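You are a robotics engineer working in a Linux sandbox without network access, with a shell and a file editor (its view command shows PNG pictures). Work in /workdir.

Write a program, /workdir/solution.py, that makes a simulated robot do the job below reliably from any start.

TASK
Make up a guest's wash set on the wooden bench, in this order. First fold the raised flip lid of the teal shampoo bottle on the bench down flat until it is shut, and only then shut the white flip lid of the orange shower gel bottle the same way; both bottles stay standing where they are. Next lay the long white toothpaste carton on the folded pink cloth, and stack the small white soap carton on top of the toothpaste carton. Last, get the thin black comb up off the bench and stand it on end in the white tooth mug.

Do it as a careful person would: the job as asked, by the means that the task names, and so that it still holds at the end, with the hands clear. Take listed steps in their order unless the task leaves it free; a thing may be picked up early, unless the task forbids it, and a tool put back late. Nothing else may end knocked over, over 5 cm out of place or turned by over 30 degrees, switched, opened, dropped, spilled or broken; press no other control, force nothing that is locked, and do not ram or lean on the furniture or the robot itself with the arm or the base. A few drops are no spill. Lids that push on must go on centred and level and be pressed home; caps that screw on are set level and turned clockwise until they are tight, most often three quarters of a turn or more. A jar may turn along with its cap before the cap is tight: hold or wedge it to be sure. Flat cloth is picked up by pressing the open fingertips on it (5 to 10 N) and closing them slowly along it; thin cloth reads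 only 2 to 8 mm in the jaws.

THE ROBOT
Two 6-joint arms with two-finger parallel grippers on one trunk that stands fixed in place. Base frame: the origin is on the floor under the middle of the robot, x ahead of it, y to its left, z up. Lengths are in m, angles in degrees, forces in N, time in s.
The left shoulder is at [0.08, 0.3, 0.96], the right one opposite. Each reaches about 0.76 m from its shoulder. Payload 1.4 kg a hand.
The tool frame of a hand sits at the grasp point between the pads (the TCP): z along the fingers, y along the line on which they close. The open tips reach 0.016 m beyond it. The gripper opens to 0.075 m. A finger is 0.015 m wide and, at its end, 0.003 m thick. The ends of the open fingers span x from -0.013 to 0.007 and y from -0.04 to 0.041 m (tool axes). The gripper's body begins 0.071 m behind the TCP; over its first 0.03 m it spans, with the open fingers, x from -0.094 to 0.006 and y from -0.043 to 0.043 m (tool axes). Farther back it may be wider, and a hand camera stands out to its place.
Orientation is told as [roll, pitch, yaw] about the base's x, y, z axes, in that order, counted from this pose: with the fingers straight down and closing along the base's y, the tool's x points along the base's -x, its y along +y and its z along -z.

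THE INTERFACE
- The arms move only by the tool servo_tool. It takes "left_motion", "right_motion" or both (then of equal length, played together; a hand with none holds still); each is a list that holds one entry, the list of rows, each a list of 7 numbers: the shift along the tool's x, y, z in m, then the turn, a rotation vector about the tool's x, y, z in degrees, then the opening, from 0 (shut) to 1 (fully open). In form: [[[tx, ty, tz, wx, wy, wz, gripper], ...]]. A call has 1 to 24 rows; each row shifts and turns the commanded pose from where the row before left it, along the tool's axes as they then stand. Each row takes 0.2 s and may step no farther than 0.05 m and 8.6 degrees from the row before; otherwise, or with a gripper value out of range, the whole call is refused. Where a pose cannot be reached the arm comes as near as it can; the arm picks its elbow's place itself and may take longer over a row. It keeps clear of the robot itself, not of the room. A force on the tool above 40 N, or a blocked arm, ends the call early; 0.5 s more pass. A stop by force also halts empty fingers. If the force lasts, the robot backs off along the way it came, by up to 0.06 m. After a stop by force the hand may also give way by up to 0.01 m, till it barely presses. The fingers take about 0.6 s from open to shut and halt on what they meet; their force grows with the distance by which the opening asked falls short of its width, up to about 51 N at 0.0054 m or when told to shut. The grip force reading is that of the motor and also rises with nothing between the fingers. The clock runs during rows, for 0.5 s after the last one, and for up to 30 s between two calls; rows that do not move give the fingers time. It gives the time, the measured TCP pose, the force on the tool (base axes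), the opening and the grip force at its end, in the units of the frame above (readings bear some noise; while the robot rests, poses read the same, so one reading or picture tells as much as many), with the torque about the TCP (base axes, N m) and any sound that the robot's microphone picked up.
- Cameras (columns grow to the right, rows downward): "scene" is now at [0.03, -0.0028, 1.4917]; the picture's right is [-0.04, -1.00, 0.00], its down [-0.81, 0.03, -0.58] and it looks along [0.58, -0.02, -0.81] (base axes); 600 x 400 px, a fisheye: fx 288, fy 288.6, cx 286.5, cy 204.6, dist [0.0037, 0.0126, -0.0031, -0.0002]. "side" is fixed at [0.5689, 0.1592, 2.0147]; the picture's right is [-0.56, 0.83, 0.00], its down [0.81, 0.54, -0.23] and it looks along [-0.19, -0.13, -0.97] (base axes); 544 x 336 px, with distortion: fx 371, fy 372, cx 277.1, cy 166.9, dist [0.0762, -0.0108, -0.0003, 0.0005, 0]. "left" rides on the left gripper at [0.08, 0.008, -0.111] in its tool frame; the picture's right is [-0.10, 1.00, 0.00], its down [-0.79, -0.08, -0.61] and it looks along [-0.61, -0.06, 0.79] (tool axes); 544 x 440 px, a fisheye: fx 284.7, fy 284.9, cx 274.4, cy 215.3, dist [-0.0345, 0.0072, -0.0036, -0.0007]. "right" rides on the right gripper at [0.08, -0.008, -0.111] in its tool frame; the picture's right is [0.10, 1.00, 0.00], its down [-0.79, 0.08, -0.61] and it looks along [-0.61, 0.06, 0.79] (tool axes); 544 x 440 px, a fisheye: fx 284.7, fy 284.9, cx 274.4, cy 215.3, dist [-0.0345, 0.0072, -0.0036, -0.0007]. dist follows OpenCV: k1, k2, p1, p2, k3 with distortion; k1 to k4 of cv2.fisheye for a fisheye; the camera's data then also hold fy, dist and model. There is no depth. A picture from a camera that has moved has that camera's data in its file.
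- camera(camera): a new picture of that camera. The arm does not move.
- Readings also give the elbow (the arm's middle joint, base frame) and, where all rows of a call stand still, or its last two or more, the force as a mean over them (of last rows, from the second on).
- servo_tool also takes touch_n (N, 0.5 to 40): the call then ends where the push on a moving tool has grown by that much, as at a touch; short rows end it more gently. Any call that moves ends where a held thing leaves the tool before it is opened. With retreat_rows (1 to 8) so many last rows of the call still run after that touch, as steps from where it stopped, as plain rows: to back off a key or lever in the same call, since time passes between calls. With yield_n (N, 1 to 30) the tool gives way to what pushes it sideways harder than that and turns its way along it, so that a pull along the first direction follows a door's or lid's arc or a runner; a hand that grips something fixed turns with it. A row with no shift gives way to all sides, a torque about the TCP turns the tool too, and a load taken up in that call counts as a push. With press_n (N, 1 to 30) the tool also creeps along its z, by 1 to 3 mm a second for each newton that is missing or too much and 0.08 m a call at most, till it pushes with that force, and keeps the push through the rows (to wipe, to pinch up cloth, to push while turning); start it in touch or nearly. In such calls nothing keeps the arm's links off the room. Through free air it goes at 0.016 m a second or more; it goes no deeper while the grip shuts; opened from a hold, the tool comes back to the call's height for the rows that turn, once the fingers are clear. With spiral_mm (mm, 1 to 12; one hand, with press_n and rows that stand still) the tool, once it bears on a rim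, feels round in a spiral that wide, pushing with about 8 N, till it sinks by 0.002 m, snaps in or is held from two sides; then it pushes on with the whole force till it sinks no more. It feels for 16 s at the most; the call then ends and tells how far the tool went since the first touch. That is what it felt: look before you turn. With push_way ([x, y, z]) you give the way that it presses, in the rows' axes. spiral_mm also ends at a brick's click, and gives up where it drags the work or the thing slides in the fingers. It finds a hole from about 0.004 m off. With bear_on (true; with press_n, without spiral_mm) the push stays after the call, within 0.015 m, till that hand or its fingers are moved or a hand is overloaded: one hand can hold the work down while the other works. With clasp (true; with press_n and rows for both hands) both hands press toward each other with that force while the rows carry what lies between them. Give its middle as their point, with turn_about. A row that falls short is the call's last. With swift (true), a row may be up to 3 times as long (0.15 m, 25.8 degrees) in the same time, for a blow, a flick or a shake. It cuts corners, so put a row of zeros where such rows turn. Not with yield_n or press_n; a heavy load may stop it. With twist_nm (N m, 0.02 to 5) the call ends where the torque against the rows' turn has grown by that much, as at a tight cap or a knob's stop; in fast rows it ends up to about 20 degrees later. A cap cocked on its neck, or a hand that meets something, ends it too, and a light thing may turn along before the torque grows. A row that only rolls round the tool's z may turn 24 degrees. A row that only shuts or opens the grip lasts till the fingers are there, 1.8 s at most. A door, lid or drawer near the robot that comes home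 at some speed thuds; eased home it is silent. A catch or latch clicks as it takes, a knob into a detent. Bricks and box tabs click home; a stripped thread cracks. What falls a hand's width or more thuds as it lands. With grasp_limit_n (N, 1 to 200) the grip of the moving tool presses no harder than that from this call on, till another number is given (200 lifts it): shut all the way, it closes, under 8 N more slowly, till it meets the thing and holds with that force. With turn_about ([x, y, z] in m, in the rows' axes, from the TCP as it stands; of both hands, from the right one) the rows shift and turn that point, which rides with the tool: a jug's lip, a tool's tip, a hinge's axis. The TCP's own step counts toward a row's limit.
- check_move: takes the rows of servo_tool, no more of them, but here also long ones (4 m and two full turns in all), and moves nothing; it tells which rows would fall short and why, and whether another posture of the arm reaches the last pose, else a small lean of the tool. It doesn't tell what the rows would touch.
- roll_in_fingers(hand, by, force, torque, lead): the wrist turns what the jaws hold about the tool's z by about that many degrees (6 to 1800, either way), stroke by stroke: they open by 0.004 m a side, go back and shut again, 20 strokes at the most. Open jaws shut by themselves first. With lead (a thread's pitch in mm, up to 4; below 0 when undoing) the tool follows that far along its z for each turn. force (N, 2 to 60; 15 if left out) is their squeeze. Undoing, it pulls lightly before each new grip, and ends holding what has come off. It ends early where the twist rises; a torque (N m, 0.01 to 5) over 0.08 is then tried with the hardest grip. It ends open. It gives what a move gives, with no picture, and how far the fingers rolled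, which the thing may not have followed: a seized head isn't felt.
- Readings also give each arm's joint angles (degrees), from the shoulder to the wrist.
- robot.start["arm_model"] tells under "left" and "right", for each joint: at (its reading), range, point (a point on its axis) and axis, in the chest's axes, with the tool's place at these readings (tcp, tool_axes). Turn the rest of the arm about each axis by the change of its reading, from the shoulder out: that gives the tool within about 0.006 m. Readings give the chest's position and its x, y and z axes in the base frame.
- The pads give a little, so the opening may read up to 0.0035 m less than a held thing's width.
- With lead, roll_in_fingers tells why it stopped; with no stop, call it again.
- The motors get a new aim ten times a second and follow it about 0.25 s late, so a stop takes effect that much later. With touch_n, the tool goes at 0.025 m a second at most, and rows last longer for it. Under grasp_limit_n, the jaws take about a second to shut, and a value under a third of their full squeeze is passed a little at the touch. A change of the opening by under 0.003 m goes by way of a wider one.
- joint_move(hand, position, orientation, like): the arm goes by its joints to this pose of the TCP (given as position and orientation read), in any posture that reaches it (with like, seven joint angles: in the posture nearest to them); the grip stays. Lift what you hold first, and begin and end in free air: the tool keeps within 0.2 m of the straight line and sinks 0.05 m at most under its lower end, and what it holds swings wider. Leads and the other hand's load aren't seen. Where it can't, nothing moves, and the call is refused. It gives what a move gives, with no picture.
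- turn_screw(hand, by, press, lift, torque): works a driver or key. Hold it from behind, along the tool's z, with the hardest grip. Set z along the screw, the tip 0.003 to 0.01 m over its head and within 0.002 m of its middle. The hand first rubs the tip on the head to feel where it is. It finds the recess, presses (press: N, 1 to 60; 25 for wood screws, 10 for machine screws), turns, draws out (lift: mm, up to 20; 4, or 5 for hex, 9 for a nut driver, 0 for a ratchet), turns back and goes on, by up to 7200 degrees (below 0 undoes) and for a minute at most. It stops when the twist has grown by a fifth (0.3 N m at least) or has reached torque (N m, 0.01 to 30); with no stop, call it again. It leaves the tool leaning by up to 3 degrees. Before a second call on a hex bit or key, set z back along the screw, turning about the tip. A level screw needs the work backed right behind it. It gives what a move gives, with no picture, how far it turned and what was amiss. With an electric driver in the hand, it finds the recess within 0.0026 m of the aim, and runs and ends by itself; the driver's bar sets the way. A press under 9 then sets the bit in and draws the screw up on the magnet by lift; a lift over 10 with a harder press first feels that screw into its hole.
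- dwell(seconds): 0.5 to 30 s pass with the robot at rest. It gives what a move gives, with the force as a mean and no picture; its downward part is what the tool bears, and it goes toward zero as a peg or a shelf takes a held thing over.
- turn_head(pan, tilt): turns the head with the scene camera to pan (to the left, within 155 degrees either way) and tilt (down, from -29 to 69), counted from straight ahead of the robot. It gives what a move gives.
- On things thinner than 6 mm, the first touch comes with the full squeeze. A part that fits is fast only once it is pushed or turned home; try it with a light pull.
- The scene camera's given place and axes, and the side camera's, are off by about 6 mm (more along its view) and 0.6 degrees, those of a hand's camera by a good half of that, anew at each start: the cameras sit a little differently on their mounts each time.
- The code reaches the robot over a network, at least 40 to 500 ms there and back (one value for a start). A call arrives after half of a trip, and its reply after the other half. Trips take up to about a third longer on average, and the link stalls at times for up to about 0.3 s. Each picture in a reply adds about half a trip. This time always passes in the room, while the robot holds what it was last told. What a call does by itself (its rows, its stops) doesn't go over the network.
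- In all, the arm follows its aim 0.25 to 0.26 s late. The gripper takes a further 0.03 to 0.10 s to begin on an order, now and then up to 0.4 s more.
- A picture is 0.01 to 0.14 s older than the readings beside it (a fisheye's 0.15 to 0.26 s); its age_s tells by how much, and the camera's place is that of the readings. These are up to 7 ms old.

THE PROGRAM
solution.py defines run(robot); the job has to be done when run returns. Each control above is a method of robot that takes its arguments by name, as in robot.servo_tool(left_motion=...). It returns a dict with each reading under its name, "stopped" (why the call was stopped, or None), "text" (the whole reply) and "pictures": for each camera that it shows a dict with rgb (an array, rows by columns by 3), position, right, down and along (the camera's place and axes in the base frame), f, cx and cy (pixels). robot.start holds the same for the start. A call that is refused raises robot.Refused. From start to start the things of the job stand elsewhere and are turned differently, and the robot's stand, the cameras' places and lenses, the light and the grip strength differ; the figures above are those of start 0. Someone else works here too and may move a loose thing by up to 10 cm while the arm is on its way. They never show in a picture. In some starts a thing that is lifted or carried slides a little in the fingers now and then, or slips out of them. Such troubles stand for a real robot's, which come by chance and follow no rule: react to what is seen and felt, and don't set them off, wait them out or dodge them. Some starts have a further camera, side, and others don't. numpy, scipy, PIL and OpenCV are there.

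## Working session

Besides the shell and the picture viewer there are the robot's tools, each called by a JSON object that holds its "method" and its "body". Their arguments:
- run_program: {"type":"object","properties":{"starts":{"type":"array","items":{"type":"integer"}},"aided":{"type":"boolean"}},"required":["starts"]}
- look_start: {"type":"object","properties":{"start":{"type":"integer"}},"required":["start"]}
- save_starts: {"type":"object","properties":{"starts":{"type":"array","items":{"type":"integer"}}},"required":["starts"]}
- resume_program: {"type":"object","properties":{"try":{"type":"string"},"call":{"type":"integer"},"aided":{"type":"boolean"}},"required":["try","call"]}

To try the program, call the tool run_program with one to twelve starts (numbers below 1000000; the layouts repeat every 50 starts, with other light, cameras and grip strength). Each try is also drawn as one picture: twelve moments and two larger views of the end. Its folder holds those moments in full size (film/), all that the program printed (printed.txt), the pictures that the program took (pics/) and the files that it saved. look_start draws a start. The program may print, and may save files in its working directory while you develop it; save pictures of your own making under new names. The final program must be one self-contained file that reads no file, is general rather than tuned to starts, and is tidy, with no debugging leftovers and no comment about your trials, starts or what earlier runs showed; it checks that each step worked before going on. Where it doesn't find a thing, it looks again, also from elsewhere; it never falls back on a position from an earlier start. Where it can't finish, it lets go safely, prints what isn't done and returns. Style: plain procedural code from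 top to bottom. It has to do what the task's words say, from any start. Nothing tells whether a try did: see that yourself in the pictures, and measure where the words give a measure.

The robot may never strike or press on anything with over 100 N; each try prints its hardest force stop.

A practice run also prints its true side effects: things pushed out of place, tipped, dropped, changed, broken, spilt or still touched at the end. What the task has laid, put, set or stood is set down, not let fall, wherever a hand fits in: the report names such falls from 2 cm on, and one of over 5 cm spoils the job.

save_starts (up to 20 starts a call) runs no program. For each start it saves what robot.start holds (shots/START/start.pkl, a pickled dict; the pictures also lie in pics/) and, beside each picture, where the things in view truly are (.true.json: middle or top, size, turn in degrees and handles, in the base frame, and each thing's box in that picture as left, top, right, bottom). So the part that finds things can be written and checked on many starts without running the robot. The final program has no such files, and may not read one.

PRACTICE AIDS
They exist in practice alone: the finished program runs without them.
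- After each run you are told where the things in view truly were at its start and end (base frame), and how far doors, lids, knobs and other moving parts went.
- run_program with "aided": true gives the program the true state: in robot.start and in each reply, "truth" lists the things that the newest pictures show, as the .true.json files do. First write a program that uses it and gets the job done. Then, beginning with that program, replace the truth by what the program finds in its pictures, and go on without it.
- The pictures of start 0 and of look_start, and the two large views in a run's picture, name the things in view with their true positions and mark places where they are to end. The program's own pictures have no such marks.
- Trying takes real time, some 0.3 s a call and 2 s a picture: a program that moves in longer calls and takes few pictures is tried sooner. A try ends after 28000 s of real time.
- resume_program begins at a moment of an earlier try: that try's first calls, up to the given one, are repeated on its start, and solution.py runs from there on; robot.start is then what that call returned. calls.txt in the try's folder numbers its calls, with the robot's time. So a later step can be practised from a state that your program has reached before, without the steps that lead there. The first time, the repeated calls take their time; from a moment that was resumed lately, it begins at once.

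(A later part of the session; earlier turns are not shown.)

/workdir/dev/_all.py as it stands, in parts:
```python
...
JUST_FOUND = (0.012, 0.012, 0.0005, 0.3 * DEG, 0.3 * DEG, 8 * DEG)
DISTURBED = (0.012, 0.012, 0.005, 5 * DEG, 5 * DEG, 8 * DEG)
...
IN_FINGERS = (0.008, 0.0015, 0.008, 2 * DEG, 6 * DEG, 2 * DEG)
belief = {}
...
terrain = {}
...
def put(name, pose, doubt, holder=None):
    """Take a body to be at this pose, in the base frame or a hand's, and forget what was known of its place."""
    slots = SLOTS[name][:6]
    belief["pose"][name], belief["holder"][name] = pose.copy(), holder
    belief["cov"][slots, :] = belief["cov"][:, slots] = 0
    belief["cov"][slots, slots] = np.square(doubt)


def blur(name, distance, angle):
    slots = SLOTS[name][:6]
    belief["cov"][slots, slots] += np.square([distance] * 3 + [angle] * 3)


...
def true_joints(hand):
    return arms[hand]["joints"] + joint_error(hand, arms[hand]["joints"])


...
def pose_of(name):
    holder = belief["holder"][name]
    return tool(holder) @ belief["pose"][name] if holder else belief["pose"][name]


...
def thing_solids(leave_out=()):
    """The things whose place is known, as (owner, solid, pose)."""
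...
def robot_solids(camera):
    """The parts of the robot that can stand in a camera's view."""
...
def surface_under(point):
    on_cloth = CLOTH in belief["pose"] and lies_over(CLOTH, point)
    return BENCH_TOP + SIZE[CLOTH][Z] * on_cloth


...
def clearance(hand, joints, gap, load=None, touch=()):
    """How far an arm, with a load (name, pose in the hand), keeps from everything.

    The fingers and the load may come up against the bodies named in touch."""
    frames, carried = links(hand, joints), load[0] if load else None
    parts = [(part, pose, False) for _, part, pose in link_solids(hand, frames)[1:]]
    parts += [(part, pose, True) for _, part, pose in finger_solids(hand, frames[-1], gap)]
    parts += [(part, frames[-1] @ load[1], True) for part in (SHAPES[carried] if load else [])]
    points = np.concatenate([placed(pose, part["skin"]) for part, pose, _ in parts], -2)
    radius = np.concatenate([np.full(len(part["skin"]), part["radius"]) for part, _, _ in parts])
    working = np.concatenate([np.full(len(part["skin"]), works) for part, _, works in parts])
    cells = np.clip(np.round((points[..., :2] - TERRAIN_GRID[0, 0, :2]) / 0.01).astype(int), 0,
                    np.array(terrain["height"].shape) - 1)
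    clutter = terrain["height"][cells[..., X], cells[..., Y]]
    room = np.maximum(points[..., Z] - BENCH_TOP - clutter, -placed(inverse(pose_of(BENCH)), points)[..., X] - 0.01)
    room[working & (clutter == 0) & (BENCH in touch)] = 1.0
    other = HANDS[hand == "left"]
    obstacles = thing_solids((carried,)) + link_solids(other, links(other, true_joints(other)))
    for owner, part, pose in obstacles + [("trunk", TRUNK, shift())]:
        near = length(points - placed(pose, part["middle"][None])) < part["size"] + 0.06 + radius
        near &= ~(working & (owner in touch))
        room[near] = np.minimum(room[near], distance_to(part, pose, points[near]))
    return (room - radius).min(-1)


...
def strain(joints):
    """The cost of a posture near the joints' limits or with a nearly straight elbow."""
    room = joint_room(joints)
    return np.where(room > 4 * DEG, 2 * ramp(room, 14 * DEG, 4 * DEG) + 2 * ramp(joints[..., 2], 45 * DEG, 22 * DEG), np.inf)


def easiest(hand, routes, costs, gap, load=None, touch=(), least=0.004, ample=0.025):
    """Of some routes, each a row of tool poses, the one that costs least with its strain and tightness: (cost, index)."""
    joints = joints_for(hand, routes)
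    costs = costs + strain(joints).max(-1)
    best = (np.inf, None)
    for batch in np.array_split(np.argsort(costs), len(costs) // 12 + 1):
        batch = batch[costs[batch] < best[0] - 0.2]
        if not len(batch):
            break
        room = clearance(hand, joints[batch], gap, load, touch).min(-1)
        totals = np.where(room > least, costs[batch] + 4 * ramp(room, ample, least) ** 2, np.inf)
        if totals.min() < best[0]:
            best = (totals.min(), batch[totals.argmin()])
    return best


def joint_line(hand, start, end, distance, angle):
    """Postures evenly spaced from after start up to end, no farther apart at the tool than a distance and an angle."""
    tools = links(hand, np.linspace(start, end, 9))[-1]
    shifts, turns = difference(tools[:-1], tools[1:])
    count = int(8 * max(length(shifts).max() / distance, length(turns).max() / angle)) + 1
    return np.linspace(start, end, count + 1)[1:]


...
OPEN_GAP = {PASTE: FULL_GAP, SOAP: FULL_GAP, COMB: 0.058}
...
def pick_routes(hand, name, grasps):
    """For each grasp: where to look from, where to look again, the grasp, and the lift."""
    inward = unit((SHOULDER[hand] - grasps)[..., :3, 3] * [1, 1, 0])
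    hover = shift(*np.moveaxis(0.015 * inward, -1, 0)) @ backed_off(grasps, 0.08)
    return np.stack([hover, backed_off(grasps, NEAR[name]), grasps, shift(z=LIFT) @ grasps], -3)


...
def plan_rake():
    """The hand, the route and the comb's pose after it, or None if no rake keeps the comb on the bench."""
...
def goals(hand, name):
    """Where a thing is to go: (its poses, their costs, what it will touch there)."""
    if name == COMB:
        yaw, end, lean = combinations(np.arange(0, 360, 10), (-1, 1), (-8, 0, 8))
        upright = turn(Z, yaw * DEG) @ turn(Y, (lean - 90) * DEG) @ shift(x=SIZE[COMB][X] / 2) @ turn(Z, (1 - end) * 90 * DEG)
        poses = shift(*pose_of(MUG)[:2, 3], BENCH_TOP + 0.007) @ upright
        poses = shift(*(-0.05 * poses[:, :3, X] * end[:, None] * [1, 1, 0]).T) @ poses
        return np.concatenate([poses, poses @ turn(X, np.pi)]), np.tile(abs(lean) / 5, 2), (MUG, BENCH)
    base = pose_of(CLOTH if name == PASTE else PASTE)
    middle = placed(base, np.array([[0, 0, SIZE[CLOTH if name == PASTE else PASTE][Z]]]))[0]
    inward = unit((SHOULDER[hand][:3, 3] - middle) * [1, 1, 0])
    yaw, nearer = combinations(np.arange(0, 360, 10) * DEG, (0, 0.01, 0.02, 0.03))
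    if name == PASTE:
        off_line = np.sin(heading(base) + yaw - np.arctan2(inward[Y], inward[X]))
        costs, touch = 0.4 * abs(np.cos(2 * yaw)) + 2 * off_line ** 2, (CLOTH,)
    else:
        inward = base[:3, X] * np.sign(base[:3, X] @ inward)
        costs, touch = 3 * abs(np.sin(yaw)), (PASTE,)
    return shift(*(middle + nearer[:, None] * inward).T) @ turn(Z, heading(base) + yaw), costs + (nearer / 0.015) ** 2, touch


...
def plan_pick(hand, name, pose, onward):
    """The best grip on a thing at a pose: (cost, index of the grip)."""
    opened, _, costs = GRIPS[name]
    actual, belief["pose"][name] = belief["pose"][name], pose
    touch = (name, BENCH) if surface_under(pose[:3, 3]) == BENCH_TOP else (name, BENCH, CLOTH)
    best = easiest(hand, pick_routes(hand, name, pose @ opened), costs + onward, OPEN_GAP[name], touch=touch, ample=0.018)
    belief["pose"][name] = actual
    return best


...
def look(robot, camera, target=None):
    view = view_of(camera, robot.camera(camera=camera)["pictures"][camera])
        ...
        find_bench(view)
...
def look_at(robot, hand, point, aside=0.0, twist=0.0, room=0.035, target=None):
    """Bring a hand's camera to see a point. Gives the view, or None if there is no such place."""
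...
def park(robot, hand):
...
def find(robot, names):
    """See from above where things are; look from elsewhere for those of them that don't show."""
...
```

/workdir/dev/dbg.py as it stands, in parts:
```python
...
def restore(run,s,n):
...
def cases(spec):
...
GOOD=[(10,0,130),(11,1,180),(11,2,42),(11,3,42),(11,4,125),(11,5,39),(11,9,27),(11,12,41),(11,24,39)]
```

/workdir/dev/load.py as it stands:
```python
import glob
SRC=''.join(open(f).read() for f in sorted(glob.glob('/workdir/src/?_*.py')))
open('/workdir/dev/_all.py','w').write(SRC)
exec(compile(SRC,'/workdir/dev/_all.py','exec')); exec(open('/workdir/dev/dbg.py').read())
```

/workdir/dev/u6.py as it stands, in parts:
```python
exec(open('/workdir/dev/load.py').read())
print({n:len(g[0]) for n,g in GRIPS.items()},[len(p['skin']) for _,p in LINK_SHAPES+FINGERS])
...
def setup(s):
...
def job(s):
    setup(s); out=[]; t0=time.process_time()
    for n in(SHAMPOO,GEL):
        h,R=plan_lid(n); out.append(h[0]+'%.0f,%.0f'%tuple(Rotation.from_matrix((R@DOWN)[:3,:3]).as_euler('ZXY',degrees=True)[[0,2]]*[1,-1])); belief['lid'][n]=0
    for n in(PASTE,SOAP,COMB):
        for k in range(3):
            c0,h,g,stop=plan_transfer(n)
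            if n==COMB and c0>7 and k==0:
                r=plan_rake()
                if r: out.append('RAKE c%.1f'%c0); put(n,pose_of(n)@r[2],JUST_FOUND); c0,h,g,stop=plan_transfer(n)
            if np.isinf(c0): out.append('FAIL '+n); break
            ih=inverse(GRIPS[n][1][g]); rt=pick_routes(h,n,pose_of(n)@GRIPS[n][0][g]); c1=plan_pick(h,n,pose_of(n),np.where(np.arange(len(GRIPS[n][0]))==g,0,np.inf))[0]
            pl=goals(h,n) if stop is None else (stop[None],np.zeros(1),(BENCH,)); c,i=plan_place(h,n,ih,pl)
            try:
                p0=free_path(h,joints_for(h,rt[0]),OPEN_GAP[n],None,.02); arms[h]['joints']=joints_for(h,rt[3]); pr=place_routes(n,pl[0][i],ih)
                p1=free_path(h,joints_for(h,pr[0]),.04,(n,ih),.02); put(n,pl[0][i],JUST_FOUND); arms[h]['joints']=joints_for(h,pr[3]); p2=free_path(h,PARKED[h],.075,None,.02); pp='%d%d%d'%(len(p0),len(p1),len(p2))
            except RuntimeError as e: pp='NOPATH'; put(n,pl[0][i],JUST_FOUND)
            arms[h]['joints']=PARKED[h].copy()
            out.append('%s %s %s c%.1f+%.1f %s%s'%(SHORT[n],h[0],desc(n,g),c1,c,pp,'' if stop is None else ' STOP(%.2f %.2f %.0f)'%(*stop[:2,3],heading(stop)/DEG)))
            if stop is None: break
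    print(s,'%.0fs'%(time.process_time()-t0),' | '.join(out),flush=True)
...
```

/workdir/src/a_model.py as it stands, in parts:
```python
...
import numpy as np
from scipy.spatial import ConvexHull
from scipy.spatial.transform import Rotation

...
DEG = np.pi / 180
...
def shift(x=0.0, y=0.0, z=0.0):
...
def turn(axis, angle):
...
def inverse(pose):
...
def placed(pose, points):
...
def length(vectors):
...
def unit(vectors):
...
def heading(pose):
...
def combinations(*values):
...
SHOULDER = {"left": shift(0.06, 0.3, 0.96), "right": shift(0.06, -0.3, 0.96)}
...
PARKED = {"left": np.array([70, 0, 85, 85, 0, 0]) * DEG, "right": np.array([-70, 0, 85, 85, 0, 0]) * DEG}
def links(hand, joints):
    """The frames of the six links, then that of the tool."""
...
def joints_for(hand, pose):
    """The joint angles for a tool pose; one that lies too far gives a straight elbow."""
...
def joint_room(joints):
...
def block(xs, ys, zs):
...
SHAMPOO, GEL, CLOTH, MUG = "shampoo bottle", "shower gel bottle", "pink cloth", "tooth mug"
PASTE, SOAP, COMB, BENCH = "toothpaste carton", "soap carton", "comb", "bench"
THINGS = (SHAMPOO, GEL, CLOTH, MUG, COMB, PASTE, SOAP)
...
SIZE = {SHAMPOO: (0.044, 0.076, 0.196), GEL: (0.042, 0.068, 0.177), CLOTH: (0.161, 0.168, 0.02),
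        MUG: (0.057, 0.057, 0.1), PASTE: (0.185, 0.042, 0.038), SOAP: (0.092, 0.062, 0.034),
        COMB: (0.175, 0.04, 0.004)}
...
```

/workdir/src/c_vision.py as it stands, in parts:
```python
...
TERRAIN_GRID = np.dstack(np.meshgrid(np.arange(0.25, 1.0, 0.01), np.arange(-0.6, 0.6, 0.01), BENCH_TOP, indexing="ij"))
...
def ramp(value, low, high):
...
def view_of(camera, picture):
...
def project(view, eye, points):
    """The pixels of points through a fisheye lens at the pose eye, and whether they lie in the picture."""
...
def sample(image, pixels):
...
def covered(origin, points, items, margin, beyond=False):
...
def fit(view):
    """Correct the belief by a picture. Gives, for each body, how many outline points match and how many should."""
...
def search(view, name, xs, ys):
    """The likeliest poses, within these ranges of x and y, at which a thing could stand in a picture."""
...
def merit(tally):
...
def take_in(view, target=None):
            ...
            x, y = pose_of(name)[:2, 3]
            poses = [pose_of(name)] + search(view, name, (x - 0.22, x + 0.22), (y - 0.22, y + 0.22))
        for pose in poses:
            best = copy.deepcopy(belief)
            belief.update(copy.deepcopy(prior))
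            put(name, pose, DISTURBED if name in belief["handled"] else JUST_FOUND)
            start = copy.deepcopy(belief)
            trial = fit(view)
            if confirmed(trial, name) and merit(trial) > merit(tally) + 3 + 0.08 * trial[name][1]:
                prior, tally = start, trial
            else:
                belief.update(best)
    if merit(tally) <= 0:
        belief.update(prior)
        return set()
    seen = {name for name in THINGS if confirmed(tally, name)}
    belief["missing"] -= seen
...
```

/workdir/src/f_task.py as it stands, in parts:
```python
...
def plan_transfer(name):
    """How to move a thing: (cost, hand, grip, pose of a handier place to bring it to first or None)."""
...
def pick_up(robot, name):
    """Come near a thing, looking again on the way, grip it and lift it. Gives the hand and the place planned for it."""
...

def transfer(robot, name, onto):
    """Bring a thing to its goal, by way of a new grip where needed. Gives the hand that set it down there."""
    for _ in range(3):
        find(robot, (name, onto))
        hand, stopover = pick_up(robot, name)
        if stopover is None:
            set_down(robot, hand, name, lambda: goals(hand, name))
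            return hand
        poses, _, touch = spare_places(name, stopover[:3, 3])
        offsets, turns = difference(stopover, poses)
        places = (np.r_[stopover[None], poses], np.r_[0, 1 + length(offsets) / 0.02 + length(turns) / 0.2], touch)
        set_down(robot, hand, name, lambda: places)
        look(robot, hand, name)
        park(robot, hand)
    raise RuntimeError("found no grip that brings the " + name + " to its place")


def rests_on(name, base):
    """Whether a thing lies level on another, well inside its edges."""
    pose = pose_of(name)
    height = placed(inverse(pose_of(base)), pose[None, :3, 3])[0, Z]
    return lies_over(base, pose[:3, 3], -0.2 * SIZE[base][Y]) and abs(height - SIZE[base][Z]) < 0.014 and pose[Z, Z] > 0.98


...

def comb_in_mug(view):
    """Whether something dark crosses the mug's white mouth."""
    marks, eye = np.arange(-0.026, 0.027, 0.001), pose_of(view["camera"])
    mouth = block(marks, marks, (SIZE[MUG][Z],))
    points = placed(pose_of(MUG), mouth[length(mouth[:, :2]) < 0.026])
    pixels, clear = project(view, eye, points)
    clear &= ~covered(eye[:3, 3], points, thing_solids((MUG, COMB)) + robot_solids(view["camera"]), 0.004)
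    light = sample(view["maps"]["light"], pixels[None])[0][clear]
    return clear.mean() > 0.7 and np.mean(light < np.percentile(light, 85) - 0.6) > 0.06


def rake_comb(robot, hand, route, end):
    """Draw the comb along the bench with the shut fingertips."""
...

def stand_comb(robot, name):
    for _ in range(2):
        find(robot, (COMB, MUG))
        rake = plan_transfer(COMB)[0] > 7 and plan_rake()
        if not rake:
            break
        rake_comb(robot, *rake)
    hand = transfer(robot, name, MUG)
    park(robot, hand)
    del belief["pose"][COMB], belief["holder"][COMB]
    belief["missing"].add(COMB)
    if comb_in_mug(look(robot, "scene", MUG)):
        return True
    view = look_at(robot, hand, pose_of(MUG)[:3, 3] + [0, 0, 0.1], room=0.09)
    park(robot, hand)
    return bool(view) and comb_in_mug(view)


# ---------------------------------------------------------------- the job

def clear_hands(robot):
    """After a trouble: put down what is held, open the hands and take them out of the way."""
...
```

View /workdir/view/a.png

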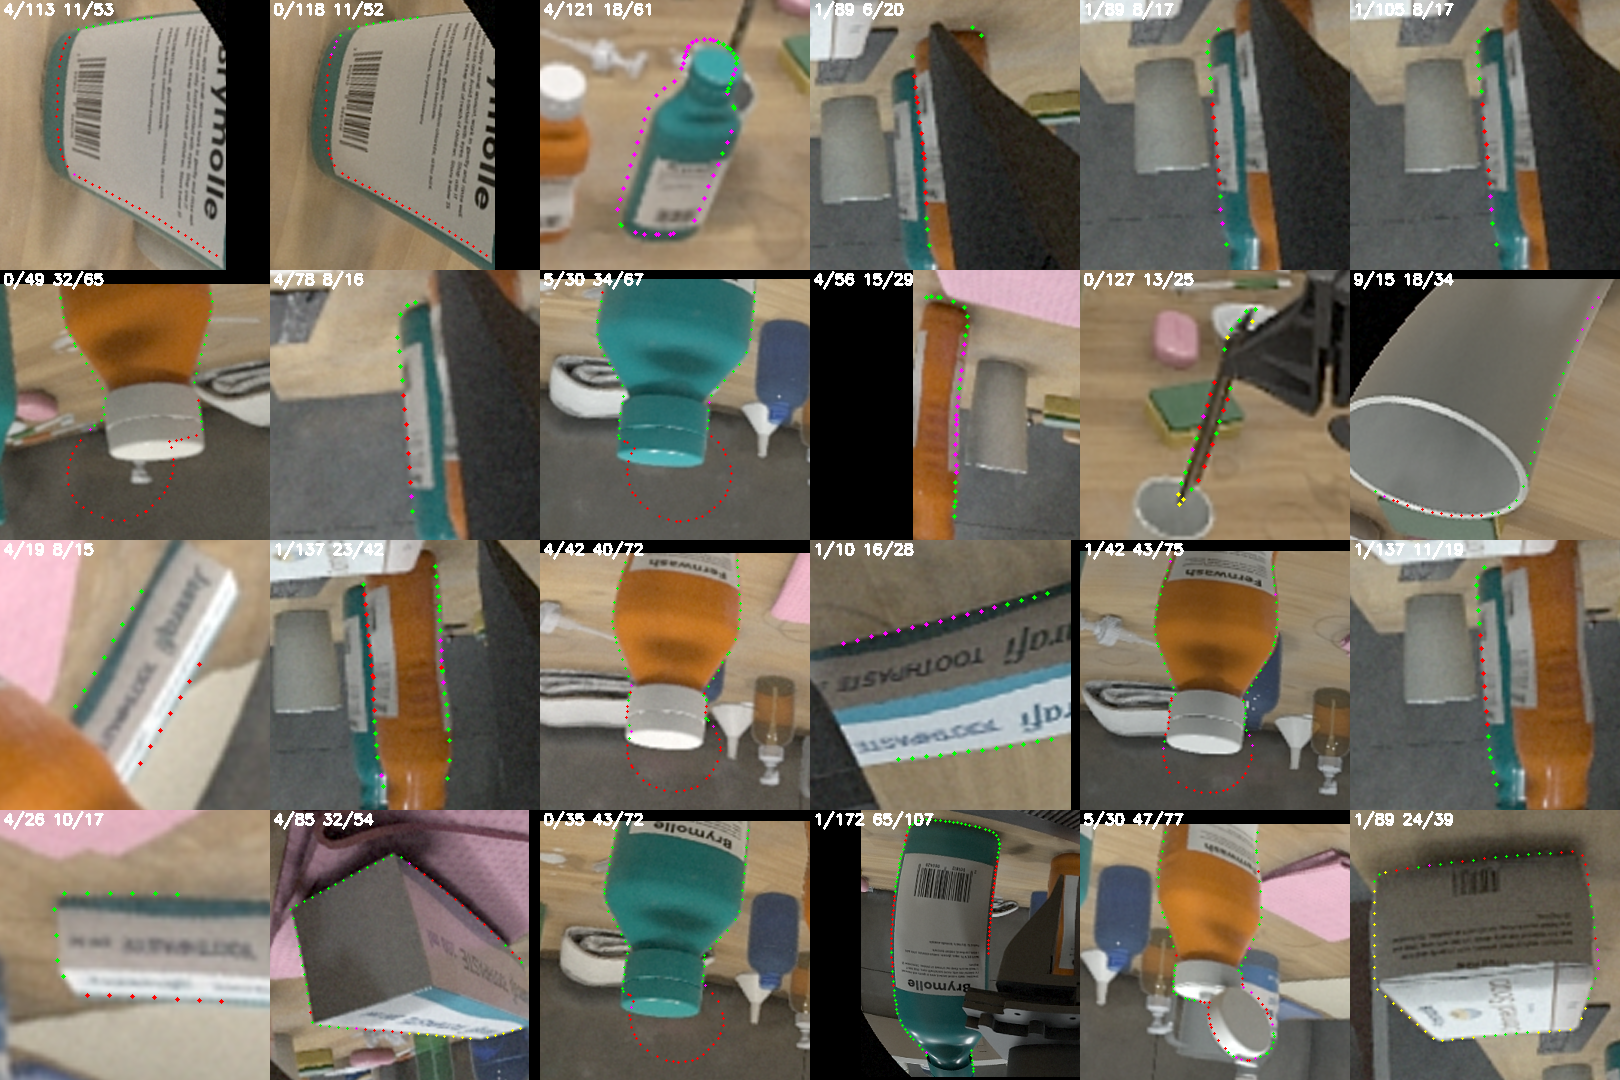

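```bash
cd /workdir && export OPENBLAS_NUM_THREADS=1 && cat > dev/ed.py <<'E'
class F:
    def __init__(s,n):
        import glob; s.p=glob.glob('/workdir/src/%s_*.py'%n)[0]; s.s=open(s.p).read()
    def rep(s,a,b):
        assert s.s.count(a)==1,(s.s.count(a),a); s.s=s.s.replace(a,b); open(s.p,'w').write(s.s)
    def fn(s,name,new):
        """replace a top-level function"""
        import re
        m=re.search(r'^def %s\(.*?(?=^\S|\Z)'%name,s.s[s.s.index('def %s('%name):].replace('\ndef ','\ndef ',1),re.S|re.M)
        i=s.s.index('def %s('%name); j=re.search(r'\n(?=[^\s)])',s.s[i:]); j=i+j.start()+1 if j else len(s.s)
        s.s=s.s[:i]+(new.strip('\n')+'\n\n\n' if new.strip() else '')+s.s[j:]
        if j>=len(s.s): s.s=s.s.rstrip('\n')+'\n'
        open(s.p,'w').write(s.s)
E
python - <<'E'
exec(open('/workdir/dev/ed.py').read())
c=F('c')
c.fn('take_in','''
def guesses(view, name, matched, expected, enough):
    """Other poses worth trying for a thing, each as (pose, doubt, the share of its outline that has to match)."""
    if belief["holder"].get(name):
        return [(belief["pose"][name], IN_FINGERS, 0.5)] if expected >= 10 else []
    doubt = DISTURBED if name in belief["handled"] else JUST_FOUND
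    if name in belief["missing"]:
        same, found = [], search(view, name, (0.25, 0.88), (-0.62, 0.62))
    elif expected >= 15 and matched < enough * expected:
        x, y = pose_of(name)[:2, 3]
        same, found = [(pose_of(name), doubt, 0.6)], search(view, name, (x - 0.2, x + 0.2), (y - 0.2, y + 0.2))
    else:
        return []
    taken = [name in belief["pose"] and clutter_at(pose[:3, 3]) > 0 for pose in found]
    return same + [(pose, doubt, 0.85 if on_clutter else 0.65) for pose, on_clutter in zip(found, taken)]


def take_in(view, target=None):
    """Fit a picture, seeking anew each thing that is missing or doesn't match. Gives the things that it confirms."""
    for name in set(THINGS) & set(belief["pose"]):
        blur(name, *((0.0005, 0.4 * DEG) if belief["holder"][name] else (0.0001, 0.05 * DEG)))
    prior = copy.deepcopy(belief)
    tally = fit(view)
    for name in THINGS:
        for pose, doubt, share in guesses(view, name, *tally[name], 0.9 if name == target else 0.6):
            best = copy.deepcopy(belief)
            belief.update(copy.deepcopy(prior))
            put(name, pose, doubt, belief["holder"].get(name))
            start = copy.deepcopy(belief)
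            trial = fit(view)
            if confirmed(trial, name, share) and merit(trial) > merit(tally) + 3 + 0.08 * trial[name][1]:
                prior, tally = start, trial
            else:
                belief.update(best)
    if merit(tally) <= 0:
        belief.update(prior)
        return set()
    seen = {name for name in THINGS if confirmed(tally, name)}
    belief["missing"] -= seen
    belief["missing"] |= {name for name in THINGS if tally[name][1] >= 25 and tally[name][0] < 0.25 * tally[name][1]
                          and not belief["holder"][name]}
    return seen
''')
c.fn('confirmed','''
def confirmed(tally, name, share=0.5):
    matched, expected = tally[name]
    return matched >= max(10, share * expected)


def clutter_at(points):
    cells = np.round((points[..., :2] - TERRAIN_GRID[0, 0, :2]) / 0.01).astype(int)
    cells = np.clip(cells, 0, np.array(terrain["height"].shape) - 1)
    return terrain["height"][cells[..., X], cells[..., Y]]
''')
d=F('d')
d.rep('''    cells = np.clip(np.round((points[..., :2] - TERRAIN_GRID[0, 0, :2]) / 0.01).astype(int), 0,
                    np.array(terrain["height"].shape) - 1)
    clutter = terrain["height"][cells[..., X], cells[..., Y]]
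''','''    clutter = clutter_at(points)
''')
d.rep('''    return np.where(room > 4 * DEG, 2 * ramp(room, 14 * DEG, 4 * DEG) + 2 * ramp(joints[..., 2], 45 * DEG, 22 * DEG), np.inf)
''','''    cost = 2 * ramp(room, 14 * DEG, 4 * DEG) + 2 * ramp(joints[..., 2], 45 * DEG, 22 * DEG)
    return np.where(room > 0, cost + 20 * ramp(room, 4 * DEG, 0), np.inf)
''')
d.rep('''        totals = np.where(room > least, costs[batch] + 4 * ramp(room, ample, least) ** 2, np.inf)
''','''        tightness = 4 * ramp(room, ample, least) ** 2 + 20 * ramp(room, least, least - 0.004)
        totals = np.where(room > least - 0.004, costs[batch] + tightness, np.inf)
''')
d.rep('''    best = easiest(hand, pick_routes(hand, name, pose @ opened), costs + onward, OPEN_GAP[name], touch=touch, ample=0.018)
''','''    routes = pick_routes(hand, name, pose @ opened)
    routes = np.concatenate([routes, routes[:, :2].mean(1, keepdims=True)], 1)
    best = easiest(hand, routes, costs + onward, OPEN_GAP[name], touch=touch, ample=0.018)
''')
d.rep('''        costs, touch = 0.4 * abs(np.cos(2 * yaw)) + 2 * off_line ** 2, (CLOTH,)
    else:
        inward = base[:3, X] * np.sign(base[:3, X] @ inward)
        costs, touch = 3 * abs(np.sin(yaw)), (PASTE,)
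    return shift(*(middle + nearer[:, None] * inward).T) @ turn(Z, heading(base) + yaw), costs + (nearer / 0.015) ** 2, touch
''','''        too_far = np.clip(length(SHOULDER[hand][:2, 3] - middle[:2]) - 0.675, 0, 0.02)
        costs, touch = 0.4 * abs(np.cos(2 * yaw)) + 2 * off_line ** 2 + ((nearer - too_far) / 0.012) ** 2, (CLOTH,)
    else:
        inward = base[:3, X] * np.sign(base[:3, X] @ inward)
        costs, touch = 3 * abs(np.sin(yaw)) + (nearer / 0.012) ** 2, (PASTE,)
    return shift(*(middle + nearer[:, None] * inward).T) @ turn(Z, heading(base) + yaw), costs, touch
''')
f=F('f')
f.rep('''        find(robot, (name, onto))
        hand, stopover = pick_up(robot, name)
        if stopover is None:''','''        hand, stopover = belief["holder"].get(name), None
        if not hand:
            find(robot, (name, onto))
            hand, stopover = pick_up(robot, name)
        if stopover is None:''')
f.fn('comb_in_mug','''
def comb_in_mug(view):
    """Whether something much darker than the mug crosses its mouth."""
    marks, eye = np.arange(-0.026, 0.027, 0.001), pose_of(view["camera"])
    disc = block(marks, marks, (0.0,))
    disc = disc[length(disc) < 0.026]
    points = placed(pose_of(MUG), np.stack([disc + [0, 0, SIZE[MUG][Z] * share] for share in (1, 0.3)]))
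    pixels, clear = project(view, eye, points)
    clear &= ~covered(eye[:3, 3], points, thing_solids((MUG, COMB)) + robot_solids(view["camera"]), 0.004)
    light = sample(view["maps"]["light"], pixels)
    return clear[0].mean() > 0.7 and np.mean(light[0, clear[0]] < np.percentile(light[clear], 85) - 0.6) > 0.04
''')
f.fn('stand_comb','''
def stand_comb(robot, name):
    for _ in range(0 if belief["holder"].get(COMB) else 2):
        find(robot, (COMB, MUG))
        rake = plan_transfer(COMB)[0] > 7 and plan_rake()
        if not rake:
            break
        rake_comb(robot, *rake)
    hand = transfer(robot, name, MUG)
    park(robot, hand)
    blur(COMB, 0.008, 10 * DEG)
    if comb_in_mug(look(robot, "scene", MUG)):
        return True
    for aside in (-20, 40):
        view = look_at(robot, hand, pose_of(MUG)[:3, 3] + [0, 0, SIZE[MUG][Z]], aside, room=0.06)
        park(robot, hand)
        if view and comb_in_mug(view):
            return True
    lose(COMB)
    return False
''')
f.rep('''def transfer(robot''','''def lose(name):
    """Take a thing to have fallen flat, about under where it was."""
    pose = pose_of(name)
    put(name, shift(*pose[:2, 3], surface_under(pose[:3, 3])) @ turn(Z, heading(pose)), DISTURBED)
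    belief["missing"].add(name)


def transfer(robot''')
f.rep('''            pose = pose_of(name)
            put(name, shift(*pose[:2, 3], surface_under(pose[:3, 3])) @ turn(Z, heading(pose)), DISTURBED)
            belief["missing"].add(name)
''','''            lose(name)
''')
E
cat > dev/v4.py <<'E'
exec(open('/workdir/dev/load.py').read())
src=open('src/f_task.py').read(); i=src.index('def comb_in_mug'); fn=src[i:src.index('\n\n\n',i)]
exec(fn[:fn.rindex('    return')]+'    return clear[0].mean(), clear.any() and [np.mean(light[0, clear[0]] < np.percentile(light[clear], 85) - k) for k in (.4,.5,.6)]')
R=[]
for run,s,n in list(cases(GOOD))+[(10,0,138),(11,4,133),(11,4,135),(11,4,139),(11,4,148)]:
    cam,pic,T=restore(run,s,n)
    if MUG not in belief['pose'] or BENCH not in belief['pose']: continue
    v=view_of(cam,pic); fit(v); a,b=comb_in_mug(v)
    if a>.7: R.append((b,cam,s,n))
print(len(R))
for r in sorted(R,key=lambda r:-r[0][0])[:14]: print(np.array(r[0]),r[1:])
E
python dev/v4.py 2>/dev/null & sed -i "s/out.append('%s %s %s c%.1f+%.1f %s%s'%(SHORT\[n\],h\[0\],desc(n,g),c1,c,pp,/out.append('%s %s %s c%.1f+%.1f n%d %s%s'%(SHORT[n],h[0],desc(n,g),c1,c,i%4 if n!=COMB else 0,pp,/" dev/u6.py; python dev/u6.py $(seq 0 2 39) > /tmp/u6a.txt; wait;
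```

```text
89
[1.   0.99 0.93] ('right', 4, 135)
[0.98 0.94 0.89] ('right', 4, 139)
[0.34 0.28 0.25] ('scene', 0, 138)
[0.18 0.16 0.02] ('right', 0, 124)
[0.17 0.15 0.07] ('right', 0, 118)
[0.06 0.04 0.03] ('scene', 0, 127)
[0.02 0.   0.  ] ('left', 4, 56)
[0. 0. 0.] ('left', 0, 8)
[0. 0. 0.] ('right', 0, 15)
[0. 0. 0.] ('right', 0, 17)
[0. 0. 0.] ('right', 0, 20)
[0. 0. 0.] ('scene', 0, 22)
[0. 0. 0.] ('scene', 0, 37)
[0. 0. 0.] ('left', 0, 40)
```

```bash
cd /workdir && export OPENBLAS_NUM_THREADS=1; python dev/u6.py $(seq 1 4 39) > /tmp/u6b.txt & python dev/u6.py $(seq 3 4 39) > /tmp/u6c.txt; wait; cat /tmp/u6?.txt | grep -v '^{' | sort -n | sed 's/ roll-\?0 / /g; s/ yaw-\?0 / /g; s/ yaw-\?180 / B /g; s/lean/L/g; s/ | /|/g; s/r-\?0,65|//g'
```

```text
0 8s r30,65|l-40,65|past l x0 L28 c0.1+0.4 n0 111|soap l x0 B L28 c0.3+0.5 n0 121|comb r x60 L-25 c0.9+0.0 n0 141
1 7s r-0,70|r-0,70|past l x-45 L48 c2.5+1.4 n2 111|soap l x30 B L48 c3.5+4.6 n2 131|RAKE cinf|comb r x60 yaw-12 L-15 c1.9+0.0 n0 131
2 5s r-0,70|r10,65|past l x15 B L48 c1.4+0.8 n0 121|soap l x0 B L42 c2.8+2.8 n1 131|comb r x60 L-32 c1.1+1.6 n0 131
3 4s r-0,70|r10,65|past l x-30 L42 c1.3+0.7 n0 121|soap l x30 B roll8 L42 c7.6+0.6 n0 131|comb r x60 L-32 c0.3+0.0 n0 221
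4 10s r-0,70|r20,65|past l x15 B L35 c0.5+0.4 n0 121|soap l x10 B L48 c2.6+0.0 n0 121|comb r x-60 B L-25 c0.0+0.0 n0 141
5 18s r30,65|l-40,65|past l x0 B L28 c0.1+0.7 n0 111|soap l x-10 L28 c1.5+0.0 n0 121|RAKE c24.6|comb r x-60 B L5 c4.9+1.6 n0 NOPATH
6 8s r10,65|r40,70|past l x0 L35 c0.4+0.4 n0 111|soap l x10 B L35 c0.6+0.1 n0 121|comb r x-76 yaw-168 L-32 c5.3+0.6 n0 141
7 8s r20,65|r40,60|past l x0 B roll-8 L28 c2.2+0.7 n0 121|soap l x0 B L28 c0.1+0.0 n0 121|comb r x76 L-25 c1.4+0.0 n0 131
8 9s r10,65|r40,70|past l x-15 L35 c0.5+0.7 n0 121|soap l x0 B L42 c0.8+0.0 n0 121|comb r x-68 yaw168 L-32 c4.0+0.0 n0 121
9 4s r-0,70|r10,65|past l x45 yaw168 L48 c4.3+0.8 n0 121|soap l x0 B L42 c2.8+2.8 n1 131|comb r x76 L-32 c2.6+0.0 n0 221
10 4s r-0,70|r20,65|past l x15 B L35 c0.5+0.6 n0 131|soap l x0 B L42 c0.8+0.1 n0 131|comb r x-60 B L-25 c0.0+0.0 n0 131
11 5s r-0,70|r10,65|past l x45 B L48 c2.5+1.0 n0 111|soap l x30 B L48 c4.5+2.8 n1 131|comb r x-68 yaw24 L-25 c16.6+2.1 n0 231
12 4s r-0,70|r10,65|past l x30 yaw-168 roll24 L48 c10.7+1.0 n0 121|soap l x20 B L48 c2.9+2.2 n1 131|comb r x-76 yaw168 L-25 c3.7+0.0 n0 221
13 6s r10,65|r40,70|past l x0 B L28 c0.1+0.7 n0 121|soap l x0 B L28 c2.0+0.7 n0 121|comb r x-60 B L-32 c0.4+0.0 n0 131
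14 5s r30,65|l-40,65|past l x-15 L28 c0.2+0.7 n0 121|soap l x0 B L35 c0.4+0.0 n0 131|comb r x60 L-32 c0.6+0.0 n0 221
15 4s r-0,70|r10,65|past l x45 B L48 c3.2+0.5 n0 121|soap l x20 B L48 c2.9+3.2 n1 131|comb r x68 yaw-12 L-25 c7.3+0.0 n0 231
16 6s r20,65|r40,60|past l x0 L28 c0.1+0.7 n0 111|soap l x0 B L35 c0.4+0.0 n0 121|comb r x-60 B L5 c2.0+0.0 n0 NOPATH
17 12s r30,65|l-40,65|past l x-15 L28 c0.2+0.7 n0 111|soap l x0 B L35 c0.4+0.0 n0 121|comb r x-60 L25 c0.2+0.0 n0 231
18 6s r10,65|r40,70|past l x0 L35 c0.4+0.7 n0 131|soap l x0 roll8 L42 c4.2+0.0 n0 131|comb r x-60 B L-32 c0.4+0.0 n0 131
19 6s r10,65|r40,70|past l x0 L28 c0.1+0.8 n0 121|soap l x0 B L35 c0.9+0.0 n0 121|comb r x-60 B L-32 c2.1+0.0 n0 131
20 6s r-0,70|r10,65|past l x15 B L48 c1.4+0.8 n0 121|soap l x0 B L42 c2.8+2.8 n1 131|comb r x68 B L-15 c5.9+0.0 n0 231
21 13s r40,65|past l x0 B L28 c0.8+0.4 n0 131|soap l x0 B L28 c0.1+0.1 n0 121|comb r x68 B L25 c1.5+1.4 n0 NOPATH
22 6s r10,65|r40,70|past l x0 yaw168 roll-8 L42 c6.1+0.7 n0 131|soap l x10 B L42 c1.0+0.1 n0 121|comb r x-68 B L-25 c1.5+0.0 n0 233
23 9s r10,65|r40,70|past l x0 B L35 c0.4+0.7 n0 111|soap l x10 B L35 c0.6+0.1 n0 121|comb r x-60 B L-25 c0.0+0.0 n0 131
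24 4s r-0,70|r10,65|past l x-45 yaw-12 roll-24 L42 c10.7+0.7 n0 121|soap l x20 B L48 c2.4+0.7 n0 131|comb r x-60 B L-15 c0.9+0.0 n0 131
25 14s r10,65|r40,70|past l x0 L28 c0.1+0.8 n0 121|soap l x0 B L35 c0.9+0.0 n0 121|RAKE c34.4|comb r x60 L-32 c0.7+0.0 n0 131
26 4s r-0,70|r10,65|past l x-45 L48 c2.5+1.6 n2 121|soap l x30 B L48 c4.5+2.8 n1 131|comb r x-60 yaw168 L-15 c3.3+0.0 n0 131
27 7s r10,65|r40,70|past l x15 B L35 c0.5+0.8 n0 121|soap l x0 B L42 c0.9+0.2 n0 131|comb r x60 L-25 c0.0+0.0 n0 131
28 4s r-0,70|r10,65|past l x15 yaw156 L48 c5.2+0.7 n0 121|soap l x30 B L48 c4.7+0.2 n0 131|comb r x-60 yaw168 L-15 c3.5+0.0 n0 221
29 9s r30,65|l-40,65|past l x-15 L28 c0.2+0.9 n0 121|soap l x0 B L35 c0.9+0.0 n0 121|comb r x-76 yaw-168 L-32 c3.7+0.3 n0 131
30 6s r10,65|r40,70|past l x15 B L35 c0.5+0.4 n0 121|soap l x10 B L28 c2.5+0.6 n0 121|comb r x60 L-32 c1.0+0.0 n0 131
31 14s r10,65|r40,70|past l x0 L28 c0.1+0.8 n0 121|soap l x0 B L35 c0.9+0.0 n0 121|comb r x68 L15 c5.1+2.0 n0 431
32 8s r10,65|r40,70|past l x0 L28 c0.1+0.7 n0 121|soap l x10 B L28 c4.3+0.2 n0 121|comb r x-60 B L-32 c0.4+0.2 n0 131
33 5s r-0,70|r10,65|past l x-30 L48 c1.8+0.5 n0 121|soap l x10 B L48 c1.9+1.8 n1 131|comb r x76 L-25 c3.8+0.0 n0 231
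34 6s r30,65|l-40,65|past l x0 B L28 c0.1+0.7 n0 121|soap l x-10 L35 c2.0+0.0 n0 131|comb r x68 L-32 c0.8+0.0 n0 121
35 4s r-0,70|r10,65|past l x-45 L48 c2.5+1.3 n0 111|soap l x-30 L48 c3.5+4.0 n2 121|comb r x-68 B L-25 c0.7+0.0 n0 221
36 15s r20,65|r40,60|past l x0 L20 c0.0+0.6 n0 121|soap l x10 B L20 c2.3+0.4 n0 121|comb r x-60 B L-25 c0.1+0.0 n0 131
37 6s r10,65|r40,70|past l x15 B L28 c0.2+0.6 n0 121|soap l x0 L35 c0.4+0.0 n0 121|comb r x-68 B L-32 c0.9+0.0 n0 221
38 4s r-0,70|r-0,70|past l x15 yaw-168 L48 c3.9+1.3 n0 131|soap l x30 B L48 c7.2+0.5 n0 121|comb r x-60 yaw168 L-15 c2.8+0.0 n0 131
39 10s r40,65|past l x15 B L28 c0.2+0.7 n0 111|soap l x0 B L35 c0.4+0.0 n0 121|comb r x60 L-25 c0.0+0.0 n0 131
```

```bash
cd /workdir && export OPENBLAS_NUM_THREADS=1; cat > dev/u7.py <<'E'
exec(open('/workdir/dev/u6.py').read().split("if __name__")[0])
fp=free_path
def free_path(h,goal,gap,load,room):
    try: r=fp(h,goal,gap,load,room)
    except RuntimeError:
        print('FAIL',h,load and load[0],(true_joints(h)/DEG).round(),(goal/DEG).round(),links(h,true_joints(h))[-1][:3,3],links(h,goal)[-1][:3,3],clearance(h,np.array([true_joints(h),goal]),gap,load)*1000); raise
    if load and load[0]==COMB:
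        P=np.array([true_joints(h)]+list(r)); st=np.concatenate([joint_line(h,a,b,.015,5*DEG) for a,b in zip(P,P[1:])]); c=(links(h,st)[-1]@load[1])[:,:3,3]
        print('ok',(true_joints(h)/DEG).round(),(goal/DEG).round(),'zmax %.2f'%c[:,2].max(),'min over bench %.3f'%(c[:,0].min()-pose_of(BENCH)[0,3]))
    return r
for s in map(int,sys.argv[1:]): job(s)
E
python dev/u7.py 5 16 21 | cut -c1-200 | grep -v '|' & python dev/u7.py 0 1 2 17 22 31 36| grep -v '|'| cut -c1-200; wait
```

```text
{'toothpaste carton': 2980, 'soap carton': 348, 'comb': 536} [18, 30, 23, 6, 92, 20, 9, 18, 42, 18, 42]
FAIL right None [-70.   0.  85.  85.   0.   0.] [ 44.  46.  33.  98.  -4. -49.] [ 0.15 -0.55  1.  ] [ 0.4  -0.01  0.95] [93.79 49.45]
FAIL right None [-70.   0.  85.  85.   0.   0.] [ 49.  31.  59.  88.  -4. -61.] [ 0.15 -0.55  1.  ] [ 0.34 -0.02  0.95] [93.79 15.66]
FAIL right comb [ 25.  11.  98.  59. -22. -61.] [-29.  11.  75.  90. -65.  94.] [ 0.35 -0.13  0.9 ] [ 0.43 -0.31  1.13] [13.71 25.  ]
{'toothpaste carton': 2980, 'soap carton': 348, 'comb': 536} [18, 30, 23, 6, 92, 20, 9, 18, 42, 18, 42]
ok [  4.  24.  89.  66. -25.  91.] [-10.   9.  66.  57. -52. -36.] zmax 1.08 min over bench -0.009
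ok [ -2.  38.  63.  76. -15. 102.] [-28.  21.  59.  46. -64. -33.] zmax 1.08 min over bench -0.007
ok [  8.  40.  67.  63. -31. 108.] [ 2. 28. 47. 39.  2.  1.] zmax 1.10 min over bench 0.035
ok [ 32.  24.  82.  55. -16. -37.] [-15.  18.  68.  83. -65. 102.] zmax 1.18 min over bench 0.022
ok [  8.  24.  89.  63. -25.  99.] [ -9. -26.  99.  43.  -8.  -4.] zmax 1.10 min over bench 0.035
ok [ 39.  45.  46.  81. -13. -58.] [  0.  32.  69. -25. -59.  12.] zmax 1.17 min over bench 0.018
ok [ -9.  27.  84.  77. -24.  69.] [ -2.  24.  47.  64. -53. -38.] zmax 1.17 min over bench -0.039
```

```bash
cd /workdir && export OPENBLAS_NUM_THREADS=1; python - <<'E'
exec(open('/workdir/dev/ed.py').read())
d=F('d')
d.fn('free_path','''
def waypoints(hand, ends):
    """Postures to go by between two others: their tool poses raised and drawn in, and mixtures of those."""
    tools = links(hand, ends)[-1]
    inward = unit((SHOULDER[hand] - tools)[:, :3, 3] * [1, 1, 0])
    up, back = combinations((0.02, 0.04, 0.07, 0.11, 0.16), (0.0, 0.04, 0.1, 0.16))[..., None, None]
    raised = joints_for(hand, shift(*np.moveaxis(back * inward + up * [0, 0, 1], -1, 0)) @ tools).reshape(-1, 6)
    random = np.random.default_rng(0)
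    mixed = raised[random.integers(len(raised), size=(200, 6)), np.arange(6)] + random.normal(0, 0.2, (200, 6))
    postures = np.concatenate([raised, mixed])
    return postures[joint_room(postures) > 3 * DEG]


def free_path(hand, goal, gap, load, room):
    """Waypoints from where the arm is to a posture, keeping room from everything wherever the two ends allow.

    The legs of the shortest way are checked and priced one by one, till that way stays the shortest."""
    ends = np.array([true_joints(hand), goal])
    nodes = np.concatenate([ends, waypoints(hand, ends)])
    clear = clearance(hand, nodes, gap, load)
    usable = (clear > min(room, clear[:2].min())) | (np.arange(len(nodes)) < 2)
    nodes, clear = nodes[usable], clear[usable]
    heights = links(hand, nodes)[-1][:, Z, 3]
    tolls = 0.1 + 3 * np.maximum(heights - heights[:2].max(), 0) + ramp(clear, room, 0)
    costs, lacking = length(nodes[:, None] - nodes) + tolls, {}
    while len(lacking) < 600:
        before, way = dijkstra(costs, indices=0, return_predecessors=True)[1], [1]
        while way[0]:
            way.insert(0, before[way[0]])
        legs = list(zip(way, way[1:]))
        if all(leg in lacking for leg in legs):
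            if max(lacking[leg] for leg in legs) < room / 2:
                return nodes[way[1:]]
            break
        a, b = next(leg for leg in legs if leg not in lacking)
        steps = joint_line(hand, nodes[a], nodes[b], 0.015, 5 * DEG)
        gone = 0.002 * np.arange(1, len(steps) + 1)
        wanted = np.minimum(room, np.minimum(clear[a] + gone, clear[b] + gone[-1] - gone) - 0.004)
        lacking[a, b] = max(0, (wanted - clearance(hand, steps, gap, load)).max())
        costs[a, b] += 400 * lacking[a, b]
        if lacking[a, b] > 0.004:
            costs[:, [node for node in (a, b) if node > 1]] += 0.03
        if load:
            carried = (links(hand, steps)[-1] @ load[1])[:, :3, 3]
            costs[a, b] += ramp(placed(inverse(pose_of(BENCH)), carried)[:, X], 0.02, -0.02).sum() / 8
    raise RuntimeError("no clear path")
''')
a=F('a'); a.rep("from scipy.spatial import ConvexHull\n","from scipy.sparse.csgraph import dijkstra\nfrom scipy.spatial import ConvexHull\n")
E
sed -i "s/    try: r=fp(h,goal,gap,load,room)/    t0=time.process_time()\n    try: r=fp(h,goal,gap,load,room); dt=time.process_time()-t0; dt>2 and print('slow %.1f'%dt,len(r))/" dev/u7.py
python dev/u7.py 5 16 21 11 20 33| cut -c1-200 | grep -v '|' & python dev/u7.py 0 1 2 17 22 31 36| grep -v '|'| cut -c1-200; wait
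```

```text
{'toothpaste carton': 2980, 'soap carton': 348, 'comb': 536} [18, 30, 23, 6, 92, 20, 9, 18, 42, 18, 42]
ok [ 44.  51.  36.  90.  -4. -49.] [ -5. -16. 113.  -2. -55.  -4.] zmax 1.18 min over bench -0.023
FAIL right None [-70.   0.  85.  85.   0.   0.] [ 49.  31.  59.  88.  -4. -61.] [ 0.15 -0.55  1.  ] [ 0.34 -0.02  0.95] [93.79 15.66]
ok [ 25.  11.  98.  59. -22. -61.] [-29.  11.  75.  90. -65.  94.] zmax 1.18 min over bench 0.031
ok [ 34.  56.  35.  87.  25. -96.] [ -6.   3. 115. -11. -15.  -5.] zmax 1.13 min over bench -0.044
slow 2.6 3
ok [ 23.  49.  43.  82. -14. 111.] [-15.   9. 104.   8. -61. -29.] zmax 1.20 min over bench 0.018
slow 2.5 3
ok [  8.  43.  59.  70. -24. 109.] [-21.  19.  48.  79. -59. -51.] zmax 1.14 min over bench 0.022
{'toothpaste carton': 2980, 'soap carton': 348, 'comb': 536} [18, 30, 23, 6, 92, 20, 9, 18, 42, 18, 42]
ok [  4.  24.  89.  66. -25.  91.] [-10.   9.  66.  57. -52. -36.] zmax 1.08 min over bench 0.009
ok [ -2.  38.  63.  76. -15. 102.] [-28.  21.  59.  46. -64. -33.] zmax 1.10 min over bench 0.033
ok [  8.  40.  67.  63. -31. 108.] [ 2. 28. 47. 39.  2.  1.] zmax 1.10 min over bench 0.045
ok [ 32.  24.  82.  55. -16. -37.] [-15.  18.  68.  83. -65. 102.] zmax 1.19 min over bench 0.043
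ok [  8.  24.  89.  63. -25.  99.] [ -9. -26.  99.  43.  -8.  -4.] zmax 1.10 min over bench 0.038
slow 3.0 4
ok [ 39.  45.  46.  81. -13. -58.] [  0.  32.  69. -25. -59.  12.] zmax 1.19 min over bench -0.001
ok [ -9.  27.  84.  77. -24.  69.] [ -2.  24.  47.  64. -53. -38.] zmax 1.08 min over bench 0.061
```

```bash
cd /workdir && export OPENBLAS_NUM_THREADS=1; cat > dev/u8.py <<'E'
exec(open('/workdir/dev/u6.py').read().split("if __name__")[0])
setup(16); belief['lid'].update({SHAMPOO:0,GEL:0})
g=np.array([49,31,59,88,-4,-61])*DEG; h='right'
st=np.linspace(PARKED[h],g,15); print((clearance(h,st,.058)*1000).round())
print(links(h,st)[-1][:,:3,3].T)
k=[0]; jl=joint_line
def joint_line(*a): k[0]+=1; return jl(*a)
t0=time.time()
try: print(free_path(h,g,.058,None,.02)/DEG)
except RuntimeError as e: print(e)
print(k,time.time()-t0)
n=waypoints(h,np.array([PARKED[h],g])); c=clearance(h,n,.058); print(len(n),(c>.0156).sum()); print(np.c_[n/DEG,c*1000][:30].round())
E
python dev/u8.py
```

```text
{'toothpaste carton': 2980, 'soap carton': 348, 'comb': 536} [18, 30, 23, 6, 92, 20, 9, 18, 42, 18, 42]
[ 94. 102. 107. 110. 111. 108. 101.  92.  67.  22. -11. -20.  -3.  27.  17.]
[[ 0.15  0.19  0.23  0.26  0.3   0.33  0.36  0.38  0.4   0.41  0.41  0.41  0.39  0.37  0.34]
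 [-0.55 -0.55 -0.53 -0.51 -0.49 -0.45 -0.42 -0.38 -0.33 -0.28 -0.23 -0.18 -0.12 -0.07 -0.02]
 [ 1.    1.    1.    1.    0.99  0.99  0.99  0.98  0.98  0.97  0.97  0.96  0.96  0.95  0.94]]
no clear path
[119] 0.8968279361724854
81 32
[[-70.   1.  80.  90.  -0.   0.  96.]
 [ 49.  31.  54.  93.  -4. -61.  18.]
 [-70.  -8.  88.  90.  -0.   0.  59.]
 [ 49.  21.  69.  88.  -4. -61. -10.]
 [-70. -21.  97.  94.  -0.   0.   6.]
 [ 50.   8.  85.  84.  -4. -60.  -9.]
 [ 51.  -5.  99.  84.  -4. -59. -14.]
 [-70.   1.  74.  94.  -0.   0. 100.]
 [ 49.  32.  48.  98.  -4. -61.  20.]
 [-70.  -7.  82.  95.  -0.   0.  63.]
 [ 49.  22.  64.  93.  -4. -61.  -9.]
 [-70. -20.  92.  98.  -0.   0.  10.]
 [ 50.   8.  81.  89.  -4. -60. -11.]
 [ 51.  -5.  94.  89.  -4. -59. -14.]
 [ 50.   8.  74.  96.  -4. -60. -11.]
 [ 51.  -5.  87.  95.  -4. -59. -13.]
 [ 36.   4.  92.  92.  -2. -67.   8.]
 [ 42.  -0.  71.  74.  -5. -43.   0.]
 [-82.  -1.  81.  91.   4. -73.  91.]
 [-82.  27. 104.  96.  -3.  12. 170.]
 [-68.   9.  61.  77.  -5. -57. 132.]
 [-90.  30.  86.  80. -11.  -8. 180.]
 [-78.   6.  74.  91.   1. -52. 122.]
 [ 38.  38.  46.  96.  -5. -68. -16.]
 [ 58.  -4.  53.  94. -19. -59. -23.]
 [ 52. -19.  66.  95.  -1. -56. -13.]
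 [-71.  42.  63.  98. -15.   6.  62.]
 [-76.  -3.  69.  84. -22.  -8.  83.]
 [ 64.  10.  85.  84. -12.  15. -29.]
 [-63. -28.  67.  76.  -6. -53. -18.]]
```

```bash
cd /workdir && python - <<'E'
import cv2,numpy as np
a=cv2.imread('start0/pics/000_side.png'); b=cv2.imread('start0/pics/000_right.png'); c=cv2.imread('start0/pics/000_left.png')
g=lambda x:((x/255.)**.6*255).astype(np.uint8)
W=np.zeros((440,544*3,3),np.uint8); W[:336,:544]=g(a)[:336,:544]; W[:,544:1088]=g(b)[:440,:544]; W[:,1088:]=g(c)[:440,:544]; cv2.imwrite('view/a.png',W)
E
```

```text
(no output)
```

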